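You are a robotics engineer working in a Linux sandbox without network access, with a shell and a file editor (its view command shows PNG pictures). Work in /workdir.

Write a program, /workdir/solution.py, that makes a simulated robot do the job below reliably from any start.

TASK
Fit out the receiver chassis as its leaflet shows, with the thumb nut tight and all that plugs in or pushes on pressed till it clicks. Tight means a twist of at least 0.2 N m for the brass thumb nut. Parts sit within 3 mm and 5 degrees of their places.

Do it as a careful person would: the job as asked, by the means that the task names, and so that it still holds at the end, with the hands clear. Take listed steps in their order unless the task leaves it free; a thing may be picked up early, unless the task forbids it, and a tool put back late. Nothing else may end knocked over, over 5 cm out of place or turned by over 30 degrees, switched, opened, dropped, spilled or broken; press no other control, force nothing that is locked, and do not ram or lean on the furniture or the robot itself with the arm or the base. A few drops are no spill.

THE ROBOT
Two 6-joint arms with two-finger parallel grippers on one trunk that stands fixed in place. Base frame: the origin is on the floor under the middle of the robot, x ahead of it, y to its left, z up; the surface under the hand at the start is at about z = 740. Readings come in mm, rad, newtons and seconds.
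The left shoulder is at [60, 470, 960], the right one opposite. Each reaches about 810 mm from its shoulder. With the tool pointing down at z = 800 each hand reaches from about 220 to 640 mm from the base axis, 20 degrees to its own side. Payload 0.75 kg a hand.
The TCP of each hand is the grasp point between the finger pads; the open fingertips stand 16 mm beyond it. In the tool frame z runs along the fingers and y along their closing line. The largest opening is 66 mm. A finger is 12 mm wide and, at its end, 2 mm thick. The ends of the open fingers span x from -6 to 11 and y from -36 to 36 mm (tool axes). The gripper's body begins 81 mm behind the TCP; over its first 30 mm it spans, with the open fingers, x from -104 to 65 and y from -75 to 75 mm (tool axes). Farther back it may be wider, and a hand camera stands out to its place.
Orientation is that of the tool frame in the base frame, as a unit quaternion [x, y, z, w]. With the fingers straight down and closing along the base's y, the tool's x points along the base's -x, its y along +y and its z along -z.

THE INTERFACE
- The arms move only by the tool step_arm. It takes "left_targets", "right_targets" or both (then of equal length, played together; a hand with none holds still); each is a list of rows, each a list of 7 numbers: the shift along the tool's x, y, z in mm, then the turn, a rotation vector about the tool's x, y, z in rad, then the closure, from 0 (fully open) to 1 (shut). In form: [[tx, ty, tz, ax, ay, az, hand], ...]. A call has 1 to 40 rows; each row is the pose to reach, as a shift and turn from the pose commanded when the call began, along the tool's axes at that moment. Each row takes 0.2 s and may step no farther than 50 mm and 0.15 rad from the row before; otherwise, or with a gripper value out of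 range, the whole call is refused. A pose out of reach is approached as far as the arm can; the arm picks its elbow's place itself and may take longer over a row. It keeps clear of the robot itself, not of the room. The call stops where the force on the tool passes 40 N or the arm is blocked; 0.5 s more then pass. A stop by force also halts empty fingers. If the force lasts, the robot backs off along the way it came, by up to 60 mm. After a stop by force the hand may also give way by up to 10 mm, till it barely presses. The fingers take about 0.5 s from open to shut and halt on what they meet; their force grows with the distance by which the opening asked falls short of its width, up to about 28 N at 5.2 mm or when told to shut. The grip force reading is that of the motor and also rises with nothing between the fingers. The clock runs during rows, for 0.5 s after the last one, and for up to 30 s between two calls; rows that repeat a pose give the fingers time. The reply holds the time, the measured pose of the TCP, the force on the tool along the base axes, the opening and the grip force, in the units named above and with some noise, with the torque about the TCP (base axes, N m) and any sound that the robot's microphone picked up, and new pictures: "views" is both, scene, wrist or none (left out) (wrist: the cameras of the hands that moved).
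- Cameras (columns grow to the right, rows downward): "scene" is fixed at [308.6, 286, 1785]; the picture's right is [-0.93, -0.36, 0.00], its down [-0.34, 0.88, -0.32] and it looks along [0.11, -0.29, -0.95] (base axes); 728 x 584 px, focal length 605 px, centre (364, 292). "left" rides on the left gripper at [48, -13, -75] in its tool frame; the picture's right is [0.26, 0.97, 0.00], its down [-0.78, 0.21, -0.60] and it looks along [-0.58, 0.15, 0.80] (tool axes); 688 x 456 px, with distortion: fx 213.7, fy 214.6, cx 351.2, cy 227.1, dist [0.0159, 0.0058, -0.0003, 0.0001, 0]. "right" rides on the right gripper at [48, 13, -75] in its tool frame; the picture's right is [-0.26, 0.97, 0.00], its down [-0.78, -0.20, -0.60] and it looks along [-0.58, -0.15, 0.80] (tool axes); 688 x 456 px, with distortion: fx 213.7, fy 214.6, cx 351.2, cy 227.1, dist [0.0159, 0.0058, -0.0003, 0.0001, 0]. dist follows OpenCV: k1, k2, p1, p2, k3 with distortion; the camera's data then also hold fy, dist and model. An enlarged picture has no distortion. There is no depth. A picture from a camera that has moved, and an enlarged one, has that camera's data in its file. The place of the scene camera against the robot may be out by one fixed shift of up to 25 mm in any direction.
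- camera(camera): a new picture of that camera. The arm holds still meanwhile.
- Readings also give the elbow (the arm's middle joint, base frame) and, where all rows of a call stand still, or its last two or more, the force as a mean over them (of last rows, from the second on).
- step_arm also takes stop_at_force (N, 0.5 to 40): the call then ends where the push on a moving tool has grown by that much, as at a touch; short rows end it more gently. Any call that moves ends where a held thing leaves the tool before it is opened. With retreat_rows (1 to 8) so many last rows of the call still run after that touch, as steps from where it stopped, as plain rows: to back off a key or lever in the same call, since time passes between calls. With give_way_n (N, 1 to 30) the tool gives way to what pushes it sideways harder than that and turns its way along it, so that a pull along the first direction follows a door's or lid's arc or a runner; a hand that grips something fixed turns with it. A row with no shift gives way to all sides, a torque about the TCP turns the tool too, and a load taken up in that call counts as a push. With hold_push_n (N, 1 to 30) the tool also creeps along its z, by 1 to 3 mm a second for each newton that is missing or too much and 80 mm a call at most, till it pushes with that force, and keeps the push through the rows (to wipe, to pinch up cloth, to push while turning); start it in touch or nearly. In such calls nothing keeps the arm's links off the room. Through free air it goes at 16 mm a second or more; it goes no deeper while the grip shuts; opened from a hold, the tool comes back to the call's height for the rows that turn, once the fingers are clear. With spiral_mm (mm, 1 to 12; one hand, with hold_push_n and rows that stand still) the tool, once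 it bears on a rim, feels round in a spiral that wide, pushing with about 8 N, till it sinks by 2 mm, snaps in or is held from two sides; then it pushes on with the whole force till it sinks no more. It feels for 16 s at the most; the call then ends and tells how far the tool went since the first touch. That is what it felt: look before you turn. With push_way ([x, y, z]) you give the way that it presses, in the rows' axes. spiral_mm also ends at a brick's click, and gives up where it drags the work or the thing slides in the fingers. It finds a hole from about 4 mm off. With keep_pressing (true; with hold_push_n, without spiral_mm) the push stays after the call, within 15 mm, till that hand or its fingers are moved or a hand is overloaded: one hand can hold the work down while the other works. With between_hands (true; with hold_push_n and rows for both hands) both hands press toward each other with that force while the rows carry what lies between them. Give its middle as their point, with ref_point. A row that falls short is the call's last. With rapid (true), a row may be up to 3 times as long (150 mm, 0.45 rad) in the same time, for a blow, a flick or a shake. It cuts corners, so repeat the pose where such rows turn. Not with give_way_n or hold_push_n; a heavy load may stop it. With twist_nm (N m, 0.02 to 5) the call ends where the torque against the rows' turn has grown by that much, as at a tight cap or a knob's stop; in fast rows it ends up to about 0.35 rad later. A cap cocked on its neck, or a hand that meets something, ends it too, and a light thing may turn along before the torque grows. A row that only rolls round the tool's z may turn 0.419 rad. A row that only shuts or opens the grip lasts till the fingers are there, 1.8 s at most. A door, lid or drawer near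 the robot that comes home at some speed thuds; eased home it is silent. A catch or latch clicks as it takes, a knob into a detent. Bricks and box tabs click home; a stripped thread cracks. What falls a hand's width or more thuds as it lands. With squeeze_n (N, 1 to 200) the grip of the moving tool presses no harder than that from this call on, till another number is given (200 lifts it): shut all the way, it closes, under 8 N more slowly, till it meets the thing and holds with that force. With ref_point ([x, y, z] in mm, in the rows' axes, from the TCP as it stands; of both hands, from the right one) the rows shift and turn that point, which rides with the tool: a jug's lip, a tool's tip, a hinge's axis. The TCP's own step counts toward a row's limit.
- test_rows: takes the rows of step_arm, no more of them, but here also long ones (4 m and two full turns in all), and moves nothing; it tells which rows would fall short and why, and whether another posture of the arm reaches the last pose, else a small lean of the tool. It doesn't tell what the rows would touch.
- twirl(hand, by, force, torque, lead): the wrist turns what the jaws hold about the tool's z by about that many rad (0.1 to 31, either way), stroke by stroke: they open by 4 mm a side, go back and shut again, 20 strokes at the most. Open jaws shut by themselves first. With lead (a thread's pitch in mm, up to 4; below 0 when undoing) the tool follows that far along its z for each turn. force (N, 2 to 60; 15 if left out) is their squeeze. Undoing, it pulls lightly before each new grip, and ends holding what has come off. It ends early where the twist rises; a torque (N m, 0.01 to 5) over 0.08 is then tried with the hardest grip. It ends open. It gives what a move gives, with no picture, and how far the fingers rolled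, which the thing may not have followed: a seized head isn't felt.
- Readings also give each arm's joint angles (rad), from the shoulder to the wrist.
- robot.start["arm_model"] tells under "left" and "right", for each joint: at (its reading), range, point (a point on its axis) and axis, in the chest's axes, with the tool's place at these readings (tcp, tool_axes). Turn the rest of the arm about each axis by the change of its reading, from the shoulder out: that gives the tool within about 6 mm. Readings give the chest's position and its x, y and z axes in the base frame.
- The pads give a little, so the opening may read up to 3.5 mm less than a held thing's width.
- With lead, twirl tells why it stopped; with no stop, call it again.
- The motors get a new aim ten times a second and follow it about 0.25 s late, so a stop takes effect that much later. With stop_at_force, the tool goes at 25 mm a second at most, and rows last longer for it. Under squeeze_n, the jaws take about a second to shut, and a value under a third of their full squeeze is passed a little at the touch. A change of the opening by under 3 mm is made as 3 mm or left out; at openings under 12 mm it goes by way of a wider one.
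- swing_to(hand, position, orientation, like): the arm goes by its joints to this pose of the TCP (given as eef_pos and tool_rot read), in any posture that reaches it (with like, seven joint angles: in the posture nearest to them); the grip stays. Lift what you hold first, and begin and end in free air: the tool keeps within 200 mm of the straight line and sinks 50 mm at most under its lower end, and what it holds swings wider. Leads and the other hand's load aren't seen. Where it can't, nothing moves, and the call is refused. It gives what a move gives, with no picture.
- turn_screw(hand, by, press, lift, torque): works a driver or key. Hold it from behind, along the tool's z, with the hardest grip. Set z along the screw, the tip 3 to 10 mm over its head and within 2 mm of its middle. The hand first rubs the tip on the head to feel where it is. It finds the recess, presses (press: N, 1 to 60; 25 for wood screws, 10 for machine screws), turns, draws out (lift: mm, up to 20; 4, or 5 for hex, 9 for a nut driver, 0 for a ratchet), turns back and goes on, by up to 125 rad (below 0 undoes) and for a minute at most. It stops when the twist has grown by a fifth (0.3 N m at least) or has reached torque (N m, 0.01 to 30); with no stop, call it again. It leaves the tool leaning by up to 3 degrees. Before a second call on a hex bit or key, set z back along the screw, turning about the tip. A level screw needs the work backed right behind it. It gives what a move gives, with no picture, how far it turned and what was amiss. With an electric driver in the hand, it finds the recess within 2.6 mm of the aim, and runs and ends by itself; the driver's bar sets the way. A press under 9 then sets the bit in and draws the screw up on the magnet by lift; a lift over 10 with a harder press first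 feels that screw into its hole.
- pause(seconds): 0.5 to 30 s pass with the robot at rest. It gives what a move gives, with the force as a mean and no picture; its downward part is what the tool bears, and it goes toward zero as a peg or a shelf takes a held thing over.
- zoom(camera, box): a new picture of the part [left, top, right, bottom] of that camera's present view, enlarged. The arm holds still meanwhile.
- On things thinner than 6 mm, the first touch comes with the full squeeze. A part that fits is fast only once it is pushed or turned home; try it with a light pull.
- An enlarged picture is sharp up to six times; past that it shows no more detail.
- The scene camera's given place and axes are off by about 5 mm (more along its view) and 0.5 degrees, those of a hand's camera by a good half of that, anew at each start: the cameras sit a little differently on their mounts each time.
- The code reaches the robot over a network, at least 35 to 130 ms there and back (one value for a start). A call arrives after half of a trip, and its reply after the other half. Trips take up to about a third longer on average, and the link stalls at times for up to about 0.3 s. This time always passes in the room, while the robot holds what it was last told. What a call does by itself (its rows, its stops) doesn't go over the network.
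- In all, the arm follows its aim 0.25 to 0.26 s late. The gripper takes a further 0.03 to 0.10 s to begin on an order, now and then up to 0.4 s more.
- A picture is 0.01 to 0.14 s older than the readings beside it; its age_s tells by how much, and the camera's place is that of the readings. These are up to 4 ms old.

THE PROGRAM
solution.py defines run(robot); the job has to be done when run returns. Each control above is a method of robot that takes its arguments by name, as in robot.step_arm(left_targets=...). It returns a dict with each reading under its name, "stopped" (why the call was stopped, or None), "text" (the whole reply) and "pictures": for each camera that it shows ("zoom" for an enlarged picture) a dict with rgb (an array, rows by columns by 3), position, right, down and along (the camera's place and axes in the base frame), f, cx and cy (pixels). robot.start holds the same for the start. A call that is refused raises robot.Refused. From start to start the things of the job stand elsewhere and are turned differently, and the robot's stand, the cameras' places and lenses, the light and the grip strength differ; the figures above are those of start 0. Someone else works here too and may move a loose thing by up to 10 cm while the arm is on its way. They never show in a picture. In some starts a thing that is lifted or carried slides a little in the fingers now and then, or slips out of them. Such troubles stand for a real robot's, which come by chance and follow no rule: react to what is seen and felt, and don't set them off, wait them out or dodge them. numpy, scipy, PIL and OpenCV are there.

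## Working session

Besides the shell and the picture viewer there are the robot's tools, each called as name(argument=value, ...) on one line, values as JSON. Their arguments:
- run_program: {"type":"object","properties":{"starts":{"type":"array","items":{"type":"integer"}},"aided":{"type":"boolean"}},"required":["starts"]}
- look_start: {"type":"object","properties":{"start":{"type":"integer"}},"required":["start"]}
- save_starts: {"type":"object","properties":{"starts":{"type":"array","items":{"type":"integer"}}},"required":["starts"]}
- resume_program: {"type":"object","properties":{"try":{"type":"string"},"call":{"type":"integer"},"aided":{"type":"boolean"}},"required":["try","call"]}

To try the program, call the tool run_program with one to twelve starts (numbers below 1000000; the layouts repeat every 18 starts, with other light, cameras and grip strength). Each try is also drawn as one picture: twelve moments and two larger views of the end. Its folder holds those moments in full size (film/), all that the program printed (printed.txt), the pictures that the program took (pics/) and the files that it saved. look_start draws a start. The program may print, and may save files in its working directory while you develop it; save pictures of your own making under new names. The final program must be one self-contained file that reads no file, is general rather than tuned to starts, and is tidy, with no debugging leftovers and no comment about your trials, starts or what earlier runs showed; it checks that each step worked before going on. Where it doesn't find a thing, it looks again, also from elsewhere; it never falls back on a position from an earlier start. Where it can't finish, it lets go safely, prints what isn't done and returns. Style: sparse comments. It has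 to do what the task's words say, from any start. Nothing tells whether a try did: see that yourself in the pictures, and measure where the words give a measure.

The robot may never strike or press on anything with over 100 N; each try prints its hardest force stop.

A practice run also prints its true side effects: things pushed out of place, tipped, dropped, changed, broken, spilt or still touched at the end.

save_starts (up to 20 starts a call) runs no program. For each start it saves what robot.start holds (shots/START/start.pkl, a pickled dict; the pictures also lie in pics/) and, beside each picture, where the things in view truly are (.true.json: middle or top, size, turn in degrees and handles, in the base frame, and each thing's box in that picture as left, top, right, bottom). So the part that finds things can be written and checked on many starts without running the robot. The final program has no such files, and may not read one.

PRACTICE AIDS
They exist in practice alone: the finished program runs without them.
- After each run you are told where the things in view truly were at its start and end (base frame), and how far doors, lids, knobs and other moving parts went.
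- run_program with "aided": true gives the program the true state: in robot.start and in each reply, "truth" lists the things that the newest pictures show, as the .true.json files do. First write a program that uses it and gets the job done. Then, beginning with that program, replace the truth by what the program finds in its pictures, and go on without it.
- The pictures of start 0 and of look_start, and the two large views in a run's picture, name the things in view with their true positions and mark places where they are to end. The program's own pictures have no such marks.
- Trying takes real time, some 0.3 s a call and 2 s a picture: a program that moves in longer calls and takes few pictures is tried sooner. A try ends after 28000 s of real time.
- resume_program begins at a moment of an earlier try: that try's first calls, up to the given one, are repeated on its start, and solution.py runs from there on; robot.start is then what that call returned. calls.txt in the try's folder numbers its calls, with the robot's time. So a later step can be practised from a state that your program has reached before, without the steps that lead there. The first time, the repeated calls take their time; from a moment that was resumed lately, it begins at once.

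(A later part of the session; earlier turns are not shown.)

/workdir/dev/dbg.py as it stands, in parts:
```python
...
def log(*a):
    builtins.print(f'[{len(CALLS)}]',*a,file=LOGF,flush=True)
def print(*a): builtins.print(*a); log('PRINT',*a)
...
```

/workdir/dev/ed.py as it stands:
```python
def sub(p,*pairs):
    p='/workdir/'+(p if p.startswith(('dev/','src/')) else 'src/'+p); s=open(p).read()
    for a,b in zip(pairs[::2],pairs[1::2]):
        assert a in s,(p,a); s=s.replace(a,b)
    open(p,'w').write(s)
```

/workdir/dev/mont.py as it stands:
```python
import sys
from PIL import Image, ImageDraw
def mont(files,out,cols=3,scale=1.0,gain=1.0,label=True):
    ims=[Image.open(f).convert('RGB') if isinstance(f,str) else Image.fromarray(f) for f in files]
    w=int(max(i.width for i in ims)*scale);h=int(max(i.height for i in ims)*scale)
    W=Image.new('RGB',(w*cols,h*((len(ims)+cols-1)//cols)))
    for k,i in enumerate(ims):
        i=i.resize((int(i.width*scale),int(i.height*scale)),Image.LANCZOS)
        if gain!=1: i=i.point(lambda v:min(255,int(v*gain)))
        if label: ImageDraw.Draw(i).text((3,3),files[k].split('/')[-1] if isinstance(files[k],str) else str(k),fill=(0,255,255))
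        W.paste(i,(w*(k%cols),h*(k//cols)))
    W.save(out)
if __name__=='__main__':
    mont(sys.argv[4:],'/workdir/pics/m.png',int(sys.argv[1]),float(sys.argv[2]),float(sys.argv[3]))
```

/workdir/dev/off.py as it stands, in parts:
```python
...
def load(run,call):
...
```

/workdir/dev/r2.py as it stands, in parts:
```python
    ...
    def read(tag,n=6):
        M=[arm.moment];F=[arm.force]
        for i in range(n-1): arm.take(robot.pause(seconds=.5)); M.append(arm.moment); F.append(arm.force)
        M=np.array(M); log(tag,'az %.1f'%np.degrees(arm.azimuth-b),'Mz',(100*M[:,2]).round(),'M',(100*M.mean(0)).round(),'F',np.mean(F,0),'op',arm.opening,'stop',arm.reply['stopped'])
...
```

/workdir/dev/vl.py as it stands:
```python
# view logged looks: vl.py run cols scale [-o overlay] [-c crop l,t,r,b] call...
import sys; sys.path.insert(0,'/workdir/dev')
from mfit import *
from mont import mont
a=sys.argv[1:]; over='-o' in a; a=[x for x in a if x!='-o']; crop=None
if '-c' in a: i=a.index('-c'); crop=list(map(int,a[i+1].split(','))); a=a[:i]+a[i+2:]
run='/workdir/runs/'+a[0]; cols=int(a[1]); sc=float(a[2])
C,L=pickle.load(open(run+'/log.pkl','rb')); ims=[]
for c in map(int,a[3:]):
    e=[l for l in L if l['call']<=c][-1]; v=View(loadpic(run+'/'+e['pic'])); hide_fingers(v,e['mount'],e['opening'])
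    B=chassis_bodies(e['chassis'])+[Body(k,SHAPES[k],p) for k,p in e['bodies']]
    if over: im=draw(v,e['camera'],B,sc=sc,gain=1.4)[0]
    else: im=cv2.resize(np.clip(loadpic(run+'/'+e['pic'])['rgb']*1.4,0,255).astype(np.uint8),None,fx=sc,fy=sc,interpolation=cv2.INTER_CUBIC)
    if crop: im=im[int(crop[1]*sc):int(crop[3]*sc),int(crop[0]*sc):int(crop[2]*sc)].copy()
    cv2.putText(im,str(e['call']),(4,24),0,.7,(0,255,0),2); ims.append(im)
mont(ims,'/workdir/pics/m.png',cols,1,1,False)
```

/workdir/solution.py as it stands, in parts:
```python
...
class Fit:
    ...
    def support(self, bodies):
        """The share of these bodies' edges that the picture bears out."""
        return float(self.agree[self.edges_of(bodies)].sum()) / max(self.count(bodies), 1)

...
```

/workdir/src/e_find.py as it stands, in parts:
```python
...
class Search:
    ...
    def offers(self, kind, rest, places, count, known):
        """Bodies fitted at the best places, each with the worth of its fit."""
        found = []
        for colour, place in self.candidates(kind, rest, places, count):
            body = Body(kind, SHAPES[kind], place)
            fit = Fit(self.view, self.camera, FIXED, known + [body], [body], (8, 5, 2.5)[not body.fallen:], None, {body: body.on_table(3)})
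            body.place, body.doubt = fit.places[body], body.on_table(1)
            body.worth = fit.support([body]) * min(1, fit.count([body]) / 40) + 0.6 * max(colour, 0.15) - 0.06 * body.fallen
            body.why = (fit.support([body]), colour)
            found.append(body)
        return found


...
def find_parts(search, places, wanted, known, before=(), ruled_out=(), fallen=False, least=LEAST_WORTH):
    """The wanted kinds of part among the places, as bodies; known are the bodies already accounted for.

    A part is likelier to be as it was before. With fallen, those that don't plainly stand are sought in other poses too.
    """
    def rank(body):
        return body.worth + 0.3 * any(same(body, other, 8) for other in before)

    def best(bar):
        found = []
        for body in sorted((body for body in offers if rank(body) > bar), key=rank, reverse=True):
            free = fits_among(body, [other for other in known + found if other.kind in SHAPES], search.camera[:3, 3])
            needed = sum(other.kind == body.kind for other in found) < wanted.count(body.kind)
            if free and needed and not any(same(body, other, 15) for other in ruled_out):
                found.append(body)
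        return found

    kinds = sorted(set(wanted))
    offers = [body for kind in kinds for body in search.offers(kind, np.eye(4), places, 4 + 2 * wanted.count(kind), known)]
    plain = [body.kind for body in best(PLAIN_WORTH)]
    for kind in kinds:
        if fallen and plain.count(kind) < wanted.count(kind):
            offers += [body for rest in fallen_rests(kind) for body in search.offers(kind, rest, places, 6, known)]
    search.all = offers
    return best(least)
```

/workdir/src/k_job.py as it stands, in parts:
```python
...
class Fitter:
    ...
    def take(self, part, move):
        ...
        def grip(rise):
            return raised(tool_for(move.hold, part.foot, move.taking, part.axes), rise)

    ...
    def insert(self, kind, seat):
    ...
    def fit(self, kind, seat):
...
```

```bash
cd /workdir; cat src/i_world.py src/j_plan.py
```

```text
# ---------------------------------------------------------------- what is where

FIRM_HOLD = np.array([0.8, 0.6, 0.6, 0.015, 0.03])
LOOSE_HOLD = np.array([1, 0.6, 4, 0.015, 0.1])
REACHES = (10, 6, 4, 2.5)


def scene_view(robot, scale=3):
    """The scene camera's whole view, pieced together from enlarged pictures."""
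    whole = robot.camera(camera="scene")["pictures"]["scene"]
    height, width = whole["rgb"].shape[:2]
    size = (scale * width, scale * height)
    big = dict(whole, rgb=cv2.resize(whole["rgb"], size), fy=None, dist=None, **{k: scale * whole[k] for k in ("f", "cx", "cy")})
    for left, top, _ in grid((0, scale - 1), (0, scale - 1), 1):
        frame = np.array([left * width, top * height, (left + 1) * width, (top + 1) * height]) / scale
        tile = robot.zoom(camera="scene", box=frame.tolist())["pictures"]["zoom"]
        a = big["f"] / tile["f"]
        warp = np.array([[a, 0, big["cx"] - a * (tile["cx"] - 0.5) - 0.5], [0, a, big["cy"] - a * (tile["cy"] - 0.5) - 0.5]])
        cv2.warpAffine(tile["rgb"], warp, size, dst=big["rgb"], flags=cv2.INTER_NEAREST, borderMode=cv2.BORDER_TRANSPARENT)
    return View(big)


class World:
    def __init__(self, robot):
        self.robot, self.scene_camera, self.upset = robot, None, False
        self.chassis = pose((550, 0, TABLE + DECK))
        self.fixed, self.parts, self.ruled_out, self.around = chassis_bodies(self.chassis), [], [], []

    @property
    def aboard(self):
        return self.fixed + [part for part in self.parts if part.seat]

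    @property
    def loose(self):
        return [part for part in self.parts if not part.seat]

    @property
    def missing(self):
        kinds = [kind for step in STEPS for kind, _ in step]
        for part in self.parts:
            kinds.remove(part.kind)
        return kinds

    def others(self, part):
        return self.fixed + [body for body in self.parts if body is not part]

    def obstacles(self, part):
        return self.others(part) + self.around

    def table_places(self, pitch):
        """Where a loose part may stand."""
        places = apply(self.chassis, grid((-290, 290), (-420, 460), pitch, -DECK))
        for body in self.fixed[:1] + self.around:
            places = places[body.shape.distance(apply(inverse(body.place), places + 8 * UP)) > 7]
        return places

    def place_of(self, kind, seat):
        return apply(self.chassis, (*SEATS[seat], levels(kind)[2]))

    def move_chassis(self, place):
        for body in self.aboard:
            body.place = place @ inverse(self.chassis) @ body.place
        self.chassis = place

    def lose(self, part):
        self.parts.remove(part)
        self.ruled_out.append(part)

    def survey(self, least=LEAST_WORTH):
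        """Finds the chassis and the loose parts with the scene camera."""
        view, before = scene_view(self.robot), self.loose
        camera = view.given if self.scene_camera is None else self.scene_camera
        search = Search(view, camera)
        self.move_chassis(search.chassis(self.chassis, self.aboard))
        if self.scene_camera is None:
            self.scene_camera = Fit(view, camera, spreads(25, 0.009), self.fixed, self.fixed, (10, 5, 2.5)).camera
            self.around = surroundings(self.chassis)
        else:
            self.move_chassis(self.chassis_in(view, camera, FIXED, rough=False)[0])
        search.camera = self.scene_camera
        self.parts = [part for part in self.parts if part.seat or part.sighted]
        self.parts += find_parts(search, self.table_places(3), self.missing, self.others(None), before, self.ruled_out, self.upset, least)

    def chassis_in(self, view, camera, spread, rough=True):
        """Where the view shows the chassis, should it have slid on the table, and how well it fits there."""
        G = lever(camera[:3, 3] - self.chassis[:3, 3])
        slide = spreads((5, 5, 0), (0, 0, 0.02))
        spread = spread + G @ slide @ G.T
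        start = rough_camera(view, camera, spread, self.aboard) if rough else None
        fit = Fit(view, camera, spread, self.others(None), self.aboard, REACHES, start)
        return nudged(self.chassis, -slide @ G.T @ np.linalg.solve(spread, gap(fit.camera, camera))), fit.support(self.aboard)

    def look(self, arm, watch=None, doubt=None):
        """Takes a picture with the arm's camera and corrects the arm, what it holds, the chassis and the watched part."""
        view = arm.view()
        expected = camera, spread, _ = arm.expect_camera()
        doubts = {watch: doubt} if watch else {}
        if arm.held:
            arm.held.place, doubts[arm.held] = arm.tool @ arm.grasp, FIRM_HOLD
        bodies = self.others(None)
        wide = np.sqrt(np.trace(spread[3:, 3:])) > 0.02
        start = rough_camera(view, camera, spread, bodies) if wide else None
        fit = Fit(view, camera, spread, bodies, bodies, REACHES, start, doubts, arm.held)
        if not wide and fit.count(self.aboard) > 150 and fit.support(self.aboard) < 0.58:
            place, support = self.chassis_in(view, camera, spread)
            if support > max(fit.support(self.aboard) + 0.08, 0.45):
                self.move_chassis(place)
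                fit = Fit(view, camera, spread, bodies, bodies, REACHES, None, doubts, arm.held)
        fit.good = fit.support(self.others(arm.held)) > 0.38
        if fit.good:
            arm.learn(expected, fit)
            if watch:
                watch.place = fit.places[watch]
        if arm.held:
            self.check_hold(arm, fit)
        return fit

    def rests_otherwise(self, part, fit):
        """Whether the picture shows the loose part in another pose than was thought. If so, it is given that pose."""
        def rated(body):
            trial = Fit(fit.view, fit.camera, FIXED, self.others(part) + [body], [body], REACHES, None, {body: body.on_table(3)})
            return trial.support([body]) * min(1, 1.3 * trial.count([body]) / max(fit.count([part]), 40)), trial.places[body]

        worth, place = max(map(rated, other_poses(part)), key=lambda found: found[0], default=(0, None))
        if worth < max(fit.support([part]) + 0.08, 0.42):
            return False
        part.place, part.sighted = place, True
        part.doubt = part.on_table(1)
        return True

    def check_hold(self, arm, fit):
        """Takes the hold from the picture, and searches more widely in case the part has slid or swung in the fingers."""
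        part, to_tool, pivot = arm.held, arm.mount @ inverse(fit.camera), pose((0, 0, arm.held.pivot))

        def rated(trial):
            hold = to_tool @ trial.places[part]
            slide = gap(hold @ pivot, arm.first_grasp @ pivot)
            seen = trial.support([part]) * min(1, 1.5 * trial.count([part]) / max(fit.count([part]), 1))
            return seen - 0.004 * norm(slide[:3]) - 0.35 * norm(slide[3:]), hold

        def sought(hold):
            part.place = inverse(to_tool) @ hold
            return rated(Fit(fit.view, fit.camera, FIXED, self.others(None), [part], REACHES, None, {part: LOOSE_HOLD}))

        worth, arm.hold = rated(fit)
        if worth < 0.72 or norm(gap(arm.hold @ pivot, arm.grasp @ pivot)[:3]) > 1.2:
            slides = [pose((0, 0, -drop), about_y(lean)) for drop, lean in product((-3, 1, 5, 9, 13), (-0.15, 0, 0.15))]
            starts = [arm.hold] + [arm.first_grasp @ pivot @ slide @ inverse(pivot) for slide in slides]
            best, hold = max(map(sought, starts), key=lambda found: found[0])
            if best > max(worth + 0.06, 0.42):
                arm.grasp = arm.hold = sought(hold)[1]
        part.place = arm.tool @ arm.hold


# ---------------------------------------------------------------- planning

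PAD = np.array([2.0, 0, 6])      # the point between the pads that a part's axis goes through
NIB = np.array([2.0, 0, 12.5])   # the same for a shallow grip
TIP = np.array([7.8, 0, 16])     # the lowest corner of fingers that lean the usual way
TIPS = np.array([TIP, (-2.2, 0, 16)])
SPARE = 13.0                     # how much wider than a part the fingers open


# Spots round the chassis over which the hand cameras search.
HUNT = np.array([(x, y, -DECK) for x, y in ((-190, 80), (-180, 250), (-40, 230), (-40, 340), (90, 250), (190, 280),
                                            (-190, -90), (-180, -250), (-40, -220), (-40, -330), (90, -250), (190, -280))])


def skin(corners, pitch):
    """Points all over the surface of a convex solid."""
    corners, points = np.array(corners, float), []
    for a, b, c in corners[ConvexHull(corners).simplices]:
        n = int(np.ceil(2 * max(norm(b - a), norm(c - a), norm(c - b)) / pitch))
        i, j = np.triu_indices(n + 1)
        points.append(a + np.outer(i / n, b - a) + np.outer(1 - j / n, c - a))
    points = np.vstack(points)
    return np.vstack([corners, points[np.unique(np.round(points / pitch), axis=0, return_index=True)[1]]])


FINGER_SKIN = np.vstack([skin(part, pitch) for part, pitch in zip(FINGER_PARTS, (5, 9))])
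PALM_SKIN = np.vstack([skin(corners, 12) for corners in (
    box((-19, 19), (-75, 75), (-97, -71)), box((-37, 27), (-27, 27), (-200, -97)),
    box((-104, -57), (-25, 25), (-95,)) + box((-113, -57), (-25, 25), (-116, -136)))])
CAMERA_SKIN = skin(box((-6, 14), (-11, 11), (-14, 6)), 7)


def hand_points(arm, opening):
    return np.vstack([PALM_SKIN, arm.mount[:3, 3] + CAMERA_SKIN, *both_fingers(FINGER_SKIN, min(opening, WIDEST))])


def part_points(part, hold):
    shape, angles = part.outside, np.arange(0, 6.28, 0.35)
    rings = [np.c_[r * np.cos(angles), r * np.sin(angles), np.full(len(angles), z)] for r, z in zip(shape.r, shape.z) if r > 8]
    return apply(hold, np.vstack(rings))


def gaps(points, bodies, most=25.0):
    """How near the points come to the table and to each body."""
    found = np.full(len(bodies) + 1, most)
    found[-1] = min(most, points[:, 2].min() - TABLE)
    middles = np.array([body.middle for body in bodies])
    away = np.linalg.norm(np.clip(middles, points.min(0), points.max(0)) - middles, axis=1)
    for n, body in enumerate(bodies):
        if away[n] < body.outside.reach + most:
            found[n] = min(most, body.outside.distance((points - body.foot) @ body.axes).min())
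    return found


def hold_at(tilt, height, point):
    """A part's pose in the tool frame, with the fingers at that tilt to it and their point so high on its axis."""
    axes = tool_axes(0, tilt)
    return inverse(pose(height * UP - axes @ point, axes))


def hold_for(tilt, tip, point=PAD):
    """The hold that has the fingertips so high above the part's foot."""
    return hold_at(tilt, tip - ((TIPS - point) @ tool_axes(0, tilt)[2]).min(), point)


def pinched(hold):
    """The hold once the fingers have drawn the part into their middle plane."""
    axis = unit(hold[:3, 2] * [1, 0, 1])
    return pose(hold[:3, 3] * [1, 0, 1], np.c_[np.cross([0, 1, 0], axis), [0, 1, 0], axis])


def tool_for(hold, foot, azimuth, lie=None):
    """The tool pose that has a held part at foot, upright or with the axes lie, and the hand at an azimuth about its axis."""
    axis = hold[:3, 2]
    side = unit(np.cross(axis, UP)) if abs(axis[2]) < 0.995 else unit(np.cross(axis, np.cross([0, 1, 0], axis)))
    axes = about_z(azimuth) @ np.array([np.cross(side, axis), side, axis])
    return pose(foot, lie) @ pose(-axes @ hold[:3, 3], axes)


def strain(q):
    """What speaks against a posture: a straight elbow or wrist, or a joint near its end."""
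    if q is None or q[1] > 1.19 or q[2] < 0.5 or not 0.24 < q[4] < 2.0 or max(abs(q[3]), abs(q[5])) > 2.7:
        return np.inf
    return 12 * max(0, 0.8 - q[2]) + 14 * max(0, 0.45 - q[4])


def stances(arm, hold, foot, rise, points, bodies, lie=None):
    """The azimuths from which the arm can come straight down on foot from rise above it, each with its cost, the best first.

    The hand points more or less outward, unless the part's axes are given as lie.
    """
    bearing, found = arm.bearing(foot), []
    azimuths = bearing + np.radians(np.arange(-70, 71, 10))
    if lie is not None:
        azimuths = [azimuth for azimuth in np.radians(np.arange(0, 360, 10)) if abs(lie[2] @ about_z(azimuth)[:, 1]) < 0.4]
    for azimuth in azimuths:
        T = tool_for(hold, foot, azimuth, lie)
        cost = strain(arm.joints_for(T)) if T[2, 2] < -0.3 else np.inf
        if cost < np.inf:
            swerve = np.arccos(np.clip(T[:3, 1] @ about_z(bearing)[:, 1], -1, 1))
            cost += 0.3 * strain(arm.joints_for(raised(T, rise))) + 1.5 * swerve + 10 * abs(T[2, 1])
            room = gaps(apply(T, points), bodies)
            if cost < np.inf and room.min() >= 3:
                found.append((cost + 0.15 * (np.maximum(13 - room, 0) ** 2).sum(), azimuth))
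    return sorted(found)


def stroke_span(arm, hold, foot, points, bodies):
    """An unbroken run of azimuths through which the arm can turn a part that stands at foot."""
    ways = stances(arm, hold, foot, 0, points, bodies)
    azimuths = sorted(azimuth for cost, azimuth in ways if cost < ways[0][0] + 4 and abs(azimuth - arm.bearing(foot)) < 0.9)
    return list(max(np.split(azimuths, np.flatnonzero(np.diff(azimuths) > 0.2) + 1), key=len))


def overlook(arm, spot):
    """A tool pose from which the hand's camera has a good view of a spot on the table, or None."""
    azimuth = arm.bearing(spot)
    for tilt in np.arange(0.1, 0.9, 0.1):
        T = pose(spot + about_z(azimuth) @ [-150 * np.tan(0.8 * tilt), 0, 180], tool_axes(azimuth, tilt))
        if strain(arm.joints_for(T)) < 2:
            return T
    return None


def climb(arm, q, height):
    """Joint angles from q up to the height: straight up as far as the arm reaches, then by the shoulder."""
    path, T = [q], arm.tool_at(q)
    rise = max(height - T[2, 3], 0)
    steps, straight = int(np.ceil(rise / 20)), True
    for k in range(1, steps + 1):
        q = arm.joints_for(raised(T, rise * k / steps), path[-1])
        straight = straight and q is not None and q[2] > 0.4 and 0.15 < abs(q[4]) < 2.05
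        path.append(q if straight else path[-1] - np.eye(6)[1] * rise / steps / norm((T[:3, 3] - arm.chain.shoulder)[:2]))
    return path


def route(arm, start, end, points, bodies, margin=14.0):
    """The lowest way up, over and down between two postures that keeps the points clear, or None."""
    def room(q):
        return gaps(apply(arm.tool_at(q), points), bodies).min()

    A, B = arm.tool_at(start), arm.tool_at(end)
    lowest, at_ends = max(A[2, 3], B[2, 3]), [min(room(q), 8) - 2 for q in (start, end)]
    steps = int(np.ceil(max(norm(gap(A, B)[:3]) / 24, np.abs(end - start).max() / 0.09))) + 1
    for height in np.arange(lowest, max(lowest + 1, 1120), 20):
        up, down = climb(arm, start, height), climb(arm, end, height)
        over = [up[-1] + (down[-1] - up[-1]) * (1 - np.cos(a)) / 2 for a in np.linspace(0, np.pi, steps + 1)]
        if all(room(q) >= margin for q in over):
            return up + over[1:] + down[::-1] if all(room(q) >= least for leg, least in zip((up, down), at_ends) for q in leg) else None
    return None


class Move:
    """How one arm takes a part and where it sets it down."""

    def __init__(self, cost, arm, part, width, hold, taking, setting, foot, lie=None):
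        self.cost, self.arm, self.part, self.width, self.hold = cost, arm, part, width, hold
        self.taking, self.setting, self.foot, self.lie, self.seat = taking, setting, foot, lie, None


def hover_rise(part, tool):
    """How far the tool has to rise for its fingertips to be clear above the part."""
    return part.top + 16 - apply(tool, TIPS)[:, 2].min()


def moves(arms, part, source, target, rise, bodies):
    """All the ways to take the part from source to target in one grip, the best first."""
    width, tips = GRIPS[part.kind]
    found = []
    for arm in arms:
        points = hand_points(arm, width + SPARE)
        for tilt, tip in product(np.radians(np.arange(10, 61, 5)), tips):
            hold = hold_for(tilt, tip)
            setting = stances(arm, hold, target, rise, points, bodies)
            taking = setting and stances(arm, hold, source, hover_rise(part, part.place @ inverse(hold)), points, bodies)
            if taking:
                cost = taking[0][0] + setting[0][0] + 4 * abs(tilt - 0.55) + tips.index(tip)
                found.append(Move(cost, arm, part, width, hold, taking[0][1], setting[0][1], target))
    return sorted(found, key=lambda move: move.cost)


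def righting_holds(kind):
    """Widths and holds in which a part that lies on its side can be taken, and then stood up."""
    width, tips = GRIPS[kind]
    return [(width, hold_for(sign * tilt, tips[0], point))
            for sign, tilt, point in product((1, -1), np.radians(np.arange(35, 61, 5)), (PAD, NIB))]


def waist_holds(kind):
    """Widths and holds in which a fallen part can be taken, and then laid on its side."""
    tilts = np.radians([35, 42, 50, 70, 90, 110, 130, 138, 145])
    return [(width, hold_at(sign * tilt, height, point))
            for (width, height), sign, tilt, point in product(WAISTS.get(kind, [COLLAR]), (1, -1), tilts, (PAD, NIB))]


def laid(kind, spots):
    """Poses of a part that lies on its side at the spots."""
    return [pose(spot, about_z(yaw)) @ rest for spot in spots for rest in fallen_rests(kind) if abs(rest[2, 2]) < 0.3
            for yaw in np.radians(np.arange(0, 360, 45))]


def turnovers(arms, part, holds, source, targets, bodies):
    """The ways to take a fallen part from the source pose to the target poses, the best one for each."""
    takings = []
    for arm, (width, hold) in product(arms, holds):
        points = hand_points(arm, width + SPARE)
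        for cost, azimuth in stances(arm, hold, source[:3, 3], 35, points, bodies, source[:3, :3])[:1]:
            takings.append((cost, arm, width, hold, points, azimuth))
    for foot, lie in [(target[:3, 3], target[:3, :3]) for target in targets]:
        found = [Move(cost + more, arm, part, width, hold, taking, setting, foot, lie) for cost, arm, width, hold, points, taking in takings
                 for more, setting in stances(arm, hold, foot, 25, points, bodies, lie)[:1]]
        if found:
            yield min(found, key=lambda move: move.cost)
```

```bash
cd /workdir; ls runs | tail -20; ls runs/036_start7 | head; sed -n 112,122p runs/036_start7/calls.txt | cut -c1-400; cat dev/lr.sh; cat dev/dbg.py; cat dev/l1.py | head -80
```

```text
033_start36
033_start37
033_start38
033_start39
033_start40
033_start43
033_start44
033_start45
033_start48
033_start49
033_start50
034_start0
035_start1
035_start2
035_start3
035_start4
036_start5
036_start6
036_start7
036_start8
calls.txt
cp_22.pkl
cp_265.pkl
cp_321.pkl
cp_35.pkl
cp_377.pkl
cp_419.pkl
cp_479.pkl
cp_53.pkl
cp_532.pkl
112 287.2 s zoom
113 287.3 s zoom
114 310.1 s step_arm
115 311.9 s step_arm
116 313.6 s step_arm
117 315.2 s step_arm
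118 317.6 s step_arm
119 325.4 s step_arm
120 325.5 s camera
121 325.6 s zoom
122 325.6 s zoom
# lr.sh RUNDIR from to
sed 's/  */ /g; s/\[ /[/g; s/ \]/]/g' /workdir/runs/$1/log.txt | awk -F'[][]' -v a=$2 -v b=$3 '$2>=a && $2<=b' | cut -c1-${4:-190}

# ---- development only
import pickle, time, os, sys, glob, types, builtins
sys.path.insert(0,'/workdir/dev')
np.set_printoptions(precision=1,suppress=True,linewidth=220,floatmode='maxprec')
LOGF=open('log.txt','w'); CALLS=[]; LOOKS=[]; MOVES=[]; VERB=False
def log(*a):
    builtins.print(f'[{len(CALLS)}]',*a,file=LOGF,flush=True)
def print(*a): builtins.print(*a); log('PRINT',*a)
class Spy:
    def __init__(s,robot): s.r=robot; s.start=robot.start; s.Refused=robot.Refused
    def __getattr__(s,name):
        f=getattr(s.r,name)
        def call(**kw):
            try: r=f(**kw)
            except s.r.Refused as e:
                log('REFUSED',name,e); raise
            CALLS.append((name,kw,{k:v for k,v in r.items() if k!='pictures'}))
            extra=[l for l in r['text'].split('\n') if l.strip() and not l.startswith(('t:','left_','right_','chest','left joints','right joints'))]
            if name not in('zoom','camera') and (r['stopped'] or [l for l in extra if 'picture' not in l.lower()]): log('  *','|'.join(extra)[:160])
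            return r
        return call
_look=World.look
def look(self,arm,watch=None,doubt=None,**kw):
    t0=arm.tool; h0=arm.grasp; p0=watch and watch.place; c0=self.chassis
    fit=_look(self,arm,watch,doubt,**kw)
    d=gap(arm.tool,t0)
    s=f'look {arm.side[0]} ov {fit.support(self.others(arm.held)):.2f} ch {fit.support(self.aboard):.2f}/{fit.count(self.aboard)} d {norm(d[:3]):.1f} {norm(d[3:])*1e3:.0f}'
    if self.chassis is not c0: s+=f' CHASSIS {gap(self.chassis,c0)[[0,1,5]]*[1,1,1e3]}'
    if arm.held:
        p=arm.held; g=gap(inverse(h0)@arm.hold@pose((0,0,p.pivot)),pose((0,0,p.pivot))); s+=f' | held {fit.support([p]):.2f}/{fit.count([p])} {g[:3]} {(g[3:5]*1e3).round()}'+(' REHOLD' if arm.grasp is not h0 else '')
    if watch: s+=f' | {watch.kind} {fit.support([watch]):.2f}/{fit.count([watch])} d {gap(watch.place,p0)[:3]}'
    low=[f'{p.kind} {fit.support([p]):.2f}/{fit.count([p])}' for p in self.loose if p is not watch and p is not arm.held and fit.count([p])>30 and fit.support([p])<.25]
    if low: s+=' LOW '+','.join(low)
    log(s)
    LOOKS.append(dict(call=len(CALLS),pic=max(glob.glob(f'pics/*_{arm.side}.png'),key=lambda f:int(f[5:].split('_')[0]),default=None),side=arm.side,camera=fit.camera,mount=arm.mount,opening=arm.opening,bodies=[(b.kind,b.place.copy()) for b in self.parts],held=arm.held and self.parts.index(arm.held),watch=watch and self.parts.index(watch),good=fit.good,chassis=self.chassis,tool=arm.tool,
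      sup=[(b.kind,b.seat,fit.support([b]),fit.count([b]),norm(b.foot-fit.camera[:3,3])) for b in self.parts]))
    return fit
World.look=look
def st(A,tag=''):
    T=A.tool
    s=f'{tag} F {A.force} op {A.opening:.1f}'
    if A.held: P=T@A.hold; s+=f' foot {P[:3,3]} lean {(P[:2,2]*1e3).round()}'
    else: s+=f' tcp {T[:3,3]}'
    log(s)
def spy(cls,name,f,before=None):
    old=getattr(cls,name)
    def new(self,*a,**k):
        if before: before(self,*a,**k)
        n=len(CALLS); r=old(self,*a,**k)
        if f: f(self,r,len(CALLS)-n,*a,**k)
        return r
    setattr(cls,name,new)
def miss(A,T,p): return apply(A.tool,p)-apply(T,p)
spy(Arm,'settle',lambda A,r,n,T,p,*a,**k: log('  settle',n,miss(A,T,p)))
spy(Arm,'bear',lambda A,r,n,q,p,f,*a,**k: st(A,f'  bear {f}'))
spy(Arm,'jaws',lambda A,r,n,*a,**k: st(A,'  jaws'))
spy(Arm,'lower',lambda A,r,n,T,p,e,s: log(f'  lower ({e:.1f}) n {n}',miss(A,T,p),A.force))
spy(Arm,'nudge',lambda A,r,n,*a,**k: VERB and st(A,'    nudge'))
spy(Fitter,'take',None,lambda J,p,m: log('=====',p.kind,m.seat,m.arm.side,'t%.0f %+.0f %+.0f c%.0f'%(np.degrees(np.arctan2(-m.hold[0,2],-m.hold[2,2])),np.degrees(m.taking-m.arm.bearing(p.foot)),np.degrees(m.setting-m.arm.bearing(m.foot)),m.cost),p.foot,m.foot,'' if m.lie is None else f'axis {p.axes[:,2]} -> {m.lie[:,2]}'))
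TQ=[]
spy(Arm,'twist',lambda A,r,n,*a: TQ.append('%d'%(100*r)))
def _tq(tag):
    if TQ: log('  TORQUE',' '.join(TQ)); TQ.clear()
spy(Fitter,'round_nut',lambda J,r,n,*a: log('  h %.1f'%r),lambda J,*a: _tq(''))
spy(Fitter,'draw_tight',lambda J,r,n,*a: (_tq(''),log('TIGHT %.2f'%r,n,'grip',max(c[2].get('left_grasp_force',0) for c in CALLS[-n:]))))
spy(Fitter,'start_nut',lambda J,r,n,*a: log('STARTNUT %.1f'%r))
spy(Fitter,'press_on_top',None,lambda J,p: log('TOPPRESS',p.kind))
spy(Fitter,'begin',lambda J,r,n: checkpoint(J))
spy(Fitter,'fit',lambda J,r,n,k,s: (log('DONE',k,s,n),checkpoint(J)))
def _sv(W,r,n,*a): log('SURVEY',W.chassis[:2,3],'%.3f'%np.arctan2(W.chassis[1,0],W.chassis[0,0]),'missing',W.missing,'weak',[(p.kind,round(float(p.worth),2),p.middle.round().tolist(),p.axes[:,2].round(1).tolist()) for p in W.loose if p.worth<.7 or p.fallen])
spy(World,'survey',_sv)
spy(Fitter,'hunt',lambda J,r,n: n and log('HUNT',n,'missing',J.world.missing,[(p.kind,round(p.worth,2),p.foot[:2].round().tolist()) for p in J.world.loose if p.sighted]))
_send=Arm.send
def send(A,cmds,*a,**k):
    T0=A.tool; r=_send(A,cmds,*a,**k); f=sys._getframe(1); names=[]
    while f: names.append(f.f_code.co_name); f=f.f_back
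    if 'lower' in names and A.held: MOVES.append(('nudge' in names,(A.tool@A.hold-T0@A.hold)[:3,3],(A.tool@A.hold)[:3,3],A.held.kind,A.force))
    return r
Arm.send=send
_run=run
def run(robot):
    try: (main if 'main' in globals() else _run)(Spy(robot))
    finally:
        log('END t',[c[2].get('t') for c in CALLS if c[2].get('t')][-1:],'cpu %.0f'%time.process_time())
        pickle.dump((CALLS,LOOKS),open('log.pkl','wb')); pickle.dump(MOVES,open('moves.pkl','wb'))
def _mod():
    m=types.ModuleType(__name__); m.__dict__.update(globals()); sys.modules[__name__]=m
def checkpoint(state):
    _mod(); names={id(v):k for k,v in SHAPES.items()}
    class P(pickle.Pickler):
        def persistent_id(s,o):
            if isinstance(o,Spy): return 'robot'
            if isinstance(o,Round) and id(o) in names: return names[id(o)]
            if isinstance(o,dict) and 'pictures' in o and 'text' in o: return 'reply'
    with open(f'cp_{len(CALLS)}.pkl','wb') as f: P(f).dump(state)
def restore(robot,run,call):
    Round.gloss=0
    _mod()
    class U(pickle.Unpickler):
        def persistent_load(s,k): return robot if k=='robot' else robot.start if k=='reply' else SHAPES[k]
    CALLS.extend([('none',{},{})]*call)
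    J=U(open(f'/workdir/runs/{run}/cp_{call}.pkl','rb')).load()
    for p in J.world.parts: p.__dict__.setdefault('sighted',p.__dict__.get('hidden',False))
    J.world.around=surroundings(J.world.chassis); J.world.__dict__.setdefault('upset',False)
    return J
def carry_on(J,most=99):
    for job in [j for s in STEPS for j in s if not any((p.kind,p.seat)==j and p.home for p in J.world.parts)][:most]: J.persist(*job)
    J.clear()

# experiment helpers: lay parts down at random
def spots_for(J,part,rng):
    w=J.world; P=w.table_places(15); P=P[(P[:,0]>330)&(P[:,0]<740)&(P[:,1]>-290)&(P[:,1]<370)]; rng.shuffle(P)
    return [p for p in P[:300] if gaps(p[None]+5*UP,w.obstacles(part),90)[:-1].min()>=part.outside.reach+8][:12]
def topple(J,part,rng,invert=False,drop=8):
    w=J.world; spots=spots_for(J,part,rng)
    if invert: targets=[pose(s)@part.outside.rests[-1] for s in spots]; holds=waist_holds(part.kind)
    else:
        targets=laid(part.kind,spots); targets=[targets[i] for i in rng.permutation(len(targets))[:30]]; holds=righting_holds(part.kind)
    m=next(turnovers(J.arms,part,holds,part.place,[raised(T,drop) for T in targets],w.obstacles(part)),None)
    if m is None: log('NOTOPPLE',part.kind); return False
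    J.take(part,m); J.travel(m.arm,J.aim(part,m,10)); m.arm.go(J.aim(part,m,0)); J.let_go(part,m)
    J.back_off(m.arm,part,pose((*part.foot[:2],m.foot[2]-drop),m.lie))
    log('LAID',part.kind,part.middle,part.axes[:,2].round(1)); return True
def _tighten(J,part):
    J.back_off(J.busy,part,part.place); part.home=True; part.doubt=standing(1)
def experiment(robot,steps,pinv=.3):
    rng=np.random.default_rng(int(abs(robot.start['left_eef_pos'][0])*10))
    Fitter.tighten=_tighten
    J=Fitter(robot); J.begin(); J.world.upset=True
    for step in steps:
        for kind in dict.fromkeys(k for k,_ in step):
            for part in [p for p in J.world.loose if p.kind==kind and kind not in('plate','transformer')]:
                try:
                    if topple(J,part,rng,drop=3) and part.outside.rests[-1][2,2]<-.9 and kind!='transformer' and rng.random()<pinv: topple(J,part,rng,True,2)
                except Trouble as e: log('TOPPLE TROUBLE',e); J.clear()
        J.clear(); J.world.survey(); J.hunt(); checkpoint(J)
        for job in step:
            try: J.persist(*job)
            except Trouble as e: print('FAILED',job,e); J.clear()
    J.clear()

def main(robot): experiment(robot,[STEPS[0],STEPS[1],STEPS[2],STEPS[3][:2],STEPS[7],STEPS[8][:1]],.35)
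```

```bash
cd /workdir; sh dev/lr.sh 036_start7 53 113 200 | grep -v "stops so far" | head -70; python3 dev/vl.py 036_start7 2 1.0 -o 115 116; python3 - <<'E'
import pickle,numpy as np
np.set_printoptions(precision=2,suppress=True,linewidth=200)
C,L=pickle.load(open('/workdir/runs/036_start7/log.pkl','rb'))
for i in range(113,119):
    n,kw,r=C[i]
    print(i+1,n,{k:(np.array(v)[[0,-1]] if 'targets' in k else v) for k,v in kw.items()},len(kw.get('left_targets',[])),r.get('left_eef_pos'),r.get('left_opening'),r.get('left_ft_force'))
E
```

```text
[53] look l ov 0.69 ch 0.66/516 d 0.2 2 | transformer 0.72/157 d [0.2 0.4 -0.1]
[53] DONE transformer post 18
[66] SURVEY [541.5 28.5] 0.009 missing [] weak []
[66] ===== plate post left t35 -40 +0 c24 [342.1 251.9 740.] [601.1 138.8 815.] 
[68] look l ov 0.58 ch 0.54/93 d 0.4 6 | plate 0.57/68 d [0.7 -1.9 -0.]
[68] settle 0 [-1.8 0.1 -0.4]
[69] look l ov 0.54 ch 0.51/99 d 0.5 4 | plate 0.52/70 d [0. -0.5 0.]
[70] settle 1 [0. -0.3 0.]
[71] jaws F [-2. 1.6 2.2] op 16.8 tcp [342.8 251. 762.1]
[72] look l ov 0.63 ch 0.58/84 d 0.2 0 | held 0.61/59 [0.2 0.4 -0.2] [-9. 69.] REHOLD
[73] look l ov 0.71 ch 0.70/469 d 1.0 5 | held 0.75/60 [-1.4 -0.3 -0.5] [2. -53.] REHOLD
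[74] look l ov 0.70 ch 0.68/533 d 0.4 1 | held 0.85/59 [-0.2 -0. 0.1] [-0. 0.]
[75] settle 1 [0.4 -0.1 1.]
[81] lower (19.5) n 6 [0. 0. 11.8] [-1.6 0.4 2.]
[83] lower (0.0) n 2 [-0.1 -0.2 -0.4] [-6.6 3.8 7.6]
[84] jaws F [-5.4 2.4 5.7] op 28.9 tcp [601.8 139.1 836.1]
[85] look l ov 0.71 ch 0.69/607 d 2.3 5 | plate 0.70/68 d [-0.2 -0.7 0.9]
[85] DONE plate post 19
[85] ===== nut None left t-45 +26 +398 c27 [503.5 250.2 740.] [345.8 152.1 755.2] axis [0. -0. 1.] -> [-0.7 -0.7 0.]
[86] look l ov 0.64 ch 0.74/90 d 2.9 6 | nut 0.11/58 d [-0.2 0.4 0.]
[86] TOPPLE TROUBLE the nut isn't where it was
[99] SURVEY [541.5 28.5] 0.009 missing [] weak [('nut', 0.85, [504.0, 249.0, 751.0], [-0.7, 0.4, 0.6])]
[99] ===== nut None left t-45 +26 +124 c16 [509.7 246.2 746.5] [360. 180. 740.] axis [-0.7 0.4 0.6] -> [0. 0. 1.]
[101] look l ov 0.72 ch 0.64/89 d 0.7 1 | nut 0.52/59 d [-1.1 1.5 1.]
[101] PRINT nut: the nut doesn't lie as it seemed to
[113] SURVEY [541.5 28.5] 0.009 missing [] weak []
[113] ===== nut post left t30 -40 +0 c11 [503.1 250.4 740.] [601. 138.8 827.] 
114 step_arm {'left_targets': array([[  -5.93,   -3.86,   -0.33,   -0.  ,    0.  ,    0.01,    0.43],
       [ 365.13, -487.62,  164.95,   -0.09,   -0.42,   -0.22,    0.43]])} 40 [503.8, 249.4, 884.0] 37.8 [-0.2, 0.0, 1.7]
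115 step_arm {'left_targets': array([[ 8.87, -0.59, 17.66, -0.  , -0.  , -0.  ,  0.43],
       [43.64, -3.65, 88.29, -0.  , -0.01, -0.01,  0.43]]), 'views': 'wrist'} 6 [502.7, 250.3, 786.3] 37.8 [0.2, 0.8, 2.0]
116 step_arm {'left_targets': array([[ 3.77, -4.02,  1.15,  0.01,  0.01, -0.01,  0.43],
       [12.15, -5.02, 15.44,  0.01,  0.01, -0.01,  0.43]]), 'views': 'wrist'} 5 [503.9, 249.2, 776.3] 37.8 [-17.3, 11.6, 17.3]
117 step_arm {'left_targets': array([[ 1.32, -0.  ,  2.38, -0.  ,  0.  , -0.  ,  0.43],
       [ 7.92,  0.2 , 14.35, -0.  ,  0.  , -0.  ,  0.43]])} 7 [503.8, 249.4, 777.2] 37.8 [-3.9, 2.5, 3.2]
118 step_arm {'left_targets': array([[ -14.98,   -5.25,  -38.04,    0.03,    0.03,   -0.01,    0.43],
       [ -83.68,    2.25, -161.67,    0.05,    0.03,    0.  ,    0.43]])} 9 [506.1, 248.5, 946.5] 37.8 [0.7, -0.1, -1.6]
119 step_arm {'left_targets': array([[ -14.22,    0.58,  -28.24,    0.02,    0.01,   -0.01,    0.43],
       [-459.88,  401.19,   94.83,    0.06,    0.41,    0.22,    0.43]]), 'views': 'none'} 36 [128.2, 724.3, 1062.9] 37.8 [1.9, 2.9, 1.3]
```

View /workdir/pics/m.png

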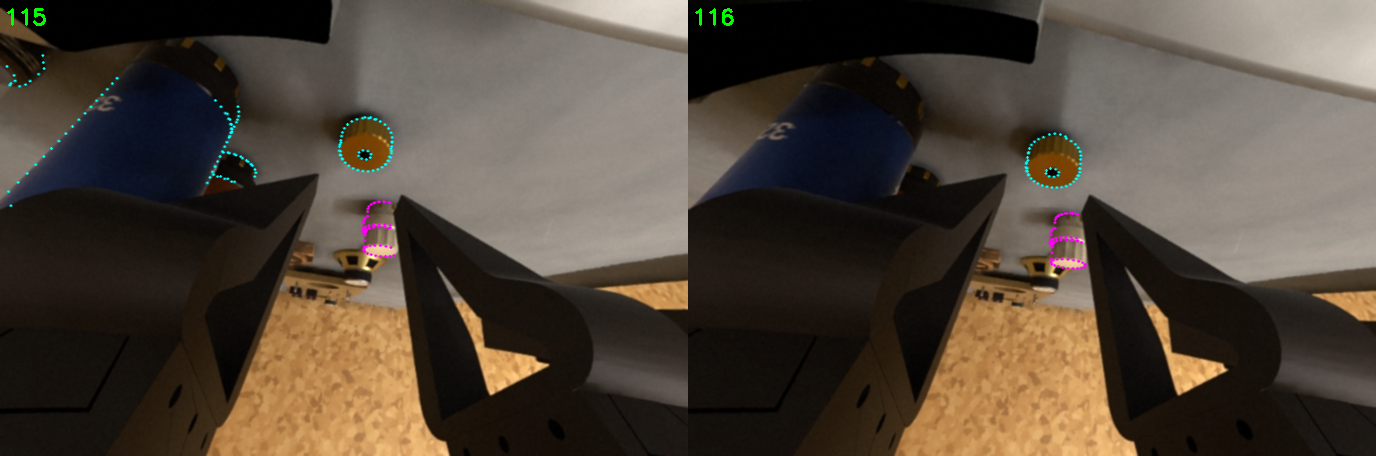

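```bash
cd /workdir; python3 - <<'E'
import sys; sys.path.insert(0,'dev')
from ed import sub
sub('k_job.py',"move.taking, part.axes), rise)","move.taking, part.axes if part.fallen else None), rise)")
sub('e_find.py',"body.why = (fit.support([body]), colour)","body.why = (fit.support([body]), colour)  # DEV","search.all = offers","search.all = offers  # DEV")
E
cat > dev/final.sh <<'E'
cd /workdir; cat src/*.py | grep -v '# DEV' | cat -s | python3 -c "
import sys,re
s=sys.stdin.read()
s=re.sub(r'\n+(# -{20,}[^\n]*)\n+',lambda m:'\n\n\n'+m.group(1)+'\n\n',s)
s=re.sub(r'\n\n(class |def )',r'\n\n\n\1',s); s=re.sub(r'\n{4,}','\n\n\n',s)
sys.stdout.write(s)" > /dev/null
cat src/*.py | grep -v '# DEV' > solution.py; python3 -m py_compile solution.py; wc -l solution.py; awk 'length>150' solution.py | wc -l
E
sh dev/lr.sh 036_start8 495 560 200 | grep -v "stops so far" | head -50; tail -5 runs/036_start8/printed.txt; ls runs/036_start8/film
```

```text
[496] SURVEY [542.7 -50.8] 0.002 missing [] weak [('tall tube', 0.97, [386.0, 222.0, 759.0], [1.0, -0.0, 0.1])]
[496] ===== tall tube None left t60 +42 +324 c4 [334.7 224.2 753.5] [360. 180. 740.] axis [1. -0. 0.1] -> [0. 0. 1.]
[498] look l ov 0.70 ch 0.55/4 d 0.3 2 | tall tube 0.64/150 d [0.5 -0.1 0.]
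[498] settle 0 [1. 1.2 -2.3]
[499] look l ov 0.67 ch 0.00/0 d 0.3 1 | tall tube 0.64/154 d [-0.2 0.3 -0.1]
[503] settle 4 [0.1 -1. 1.1]
[504] jaws F [3.9 -2. -0.5] op 21.4 tcp [433.9 218.3 776.9]
[505] look l ov 0.70 ch 0.49/24 d 0.4 1 | held 0.68/141 [-0.2 0.1 -1.3] [0. 7.]
[507] look l ov 0.66 ch 0.68/236 d 0.8 2 | held 0.51/165 [0.1 0. -1.7] [8. -13.] REHOLD
[508] * stopped in row 4 (left hand): the held thing left the tool; the commanded pose is now the measured one
[508] PRINT tall tube: the arm was stopped in row 4 (left hand): the held thing left the tool; the commanded pose is now the measured one
[521] SURVEY [542.7 -50.8] 0.002 missing ['tall tube'] weak []
[523] look l ov 0.67 ch 0.65/510 d 0.5 1
[524] look l ov 0.62 ch 0.62/431 d 0.4 1
[525] look l ov 0.72 ch 0.70/252 d 0.3 3
[526] look l ov 0.69 ch 0.57/81 d 0.7 3
[527] look l ov 0.70 ch 0.67/256 d 0.5 2
[528] look l ov 0.77 ch 0.00/0 d 0.2 2
[531] look r ov 0.71 ch 0.71/502 d 0.5 1
[532] look r ov 0.74 ch 0.70/244 d 0.5 1
[533] look r ov 0.75 ch 0.74/199 d 0.4 1
[534] look r ov 0.75 ch 0.72/75 d 0.6 2
[535] look r ov 0.72 ch 0.70/209 d 0.3 1
[536] look r ov 0.51 ch 0.00/0 d 0.1 1
[536] HUNT 15 missing ['tall tube'] []
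[536] PRINT tall tube: the tall tube is nowhere to be seen
[548] SURVEY [542.7 -50.8] 0.002 missing ['tall tube'] weak []
[550] look l ov 0.67 ch 0.66/461 d 0.3 2
[551] look l ov 0.62 ch 0.63/452 d 0.5 1
[552] look l ov 0.74 ch 0.71/253 d 0.5 2
[553] look l ov 0.68 ch 0.57/81 d 0.6 2
[554] look l ov 0.70 ch 0.67/276 d 0.3 0
[555] look l ov 0.77 ch 0.00/0 d 0.2 0
[558] look r ov 0.70 ch 0.70/509 d 0.5 2
[559] look r ov 0.73 ch 0.69/247 d 0.5 2
[560] look r ov 0.74 ch 0.72/202 d 0.4 1
tall tube: the tall tube is nowhere to be seen
tall tube: the tall tube is nowhere to be seen
tall tube: the tall tube is nowhere to be seen
tall tube: the tall tube is nowhere to be seen
FAILED ('tall tube', 'EL3') the tall tube can't be fitted
00_0s.png
01_77s.png
02_161s.png
03_267s.png
04_402s.png
05_637s.png
06_1020s.png
07_1240s.png
08_1463s.png
09_1638s.png
10_1961s.png
11_2281s.png
```

```bash
cd /workdir; python3 dev/vs.py 036_start8:521; ls runs/036_start8/*.png runs/036_start8/*.txt; cat dev/vs.py
```

```text
runs/036_start8/calls.txt
runs/036_start8/film.png
runs/036_start8/log.txt
runs/036_start8/printed.txt
# scene mosaic at call: vs.py RUN call [x0,x1,y0,y1 px]
import sys,glob; sys.path.insert(0,'/workdir/dev')
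from mfit import *
import sol
num=lambda f:int(f.split('/')[-1].split('_')[0])
class R:
    def __init__(s,run,k): s.z=sorted(glob.glob(run+'/pics/*_zoom.png'),key=num)[9*k:]; s.s=[f for f in sorted(glob.glob(run+'/pics/*_scene.png'),key=num) if num(f)<=num(s.z[0])][-1]
    def camera(s,**k): return dict(pictures=dict(scene=loadpic(s.s)))
    def zoom(s,**k): return dict(pictures=dict(zoom=loadpic(s.z.pop(0))))
def index(run,call): return [int(l[1:l.index(']')]) for l in open(f'/workdir/runs/{run}/log.txt') if 'SURVEY' in l].index(call)
def view(run,call): return sol.scene_view(R('/workdir/runs/'+run,index(run,call)))
if __name__=='__main__':
    from mont import mont
    ims=[]
    for a in sys.argv[1:]:
        run,call=a.replace('_','_start').split(':'); v=view(run,int(call))
        px=v.pixels(apply(inverse(v.given),[(x,y,TABLE) for x in (290,800) for y in (-360,400)])).astype(int); lo=np.maximum(px.min(0),0); hi=px.max(0)
        im=np.clip(v.rgb[lo[1]:hi[1],lo[0]:hi[0]]*1.2,0,255).astype(np.uint8); ims.append(cv2.resize(im,(1000,1000*im.shape[0]//im.shape[1]),interpolation=cv2.INTER_AREA))
    h=min(i.shape[0] for i in ims); mont([i[:h] for i in ims],'/workdir/pics/m.png',2,1,1,False)Traceback (most recent call last):
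  File "/workdir/dev/vs.py", line 16, in <module>
    run,call=a.replace('_','_start').split(':'); v=view(run,int(call))
                                                   ~~~~^^^^^^^^^^^^^^^
  File "/workdir/dev/vs.py", line 11, in view
    def view(run,call): return sol.scene_view(R('/workdir/runs/'+run,index(run,call)))
                                                                     ~~~~~^^^^^^^^^^
  File "/workdir/dev/vs.py", line 10, in index
    def index(run,call): return [int(l[1:l.index(']')]) for l in open(f'/workdir/runs/{run}/log.txt') if 'SURVEY' in l].index(call)
                                                                 ~~~~^^^^^^^^^^^^^^^^^^^^^^^^^^^^^^^^
FileNotFoundError: [Errno 2] No such file or directory: '/workdir/runs/036_startstart8/log.txt'
```

View /workdir/pics/m.png

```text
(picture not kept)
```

```bash
cd /workdir; python3 dev/vs.py 036_8:496 036_8:521
```

```text
(no output)
```

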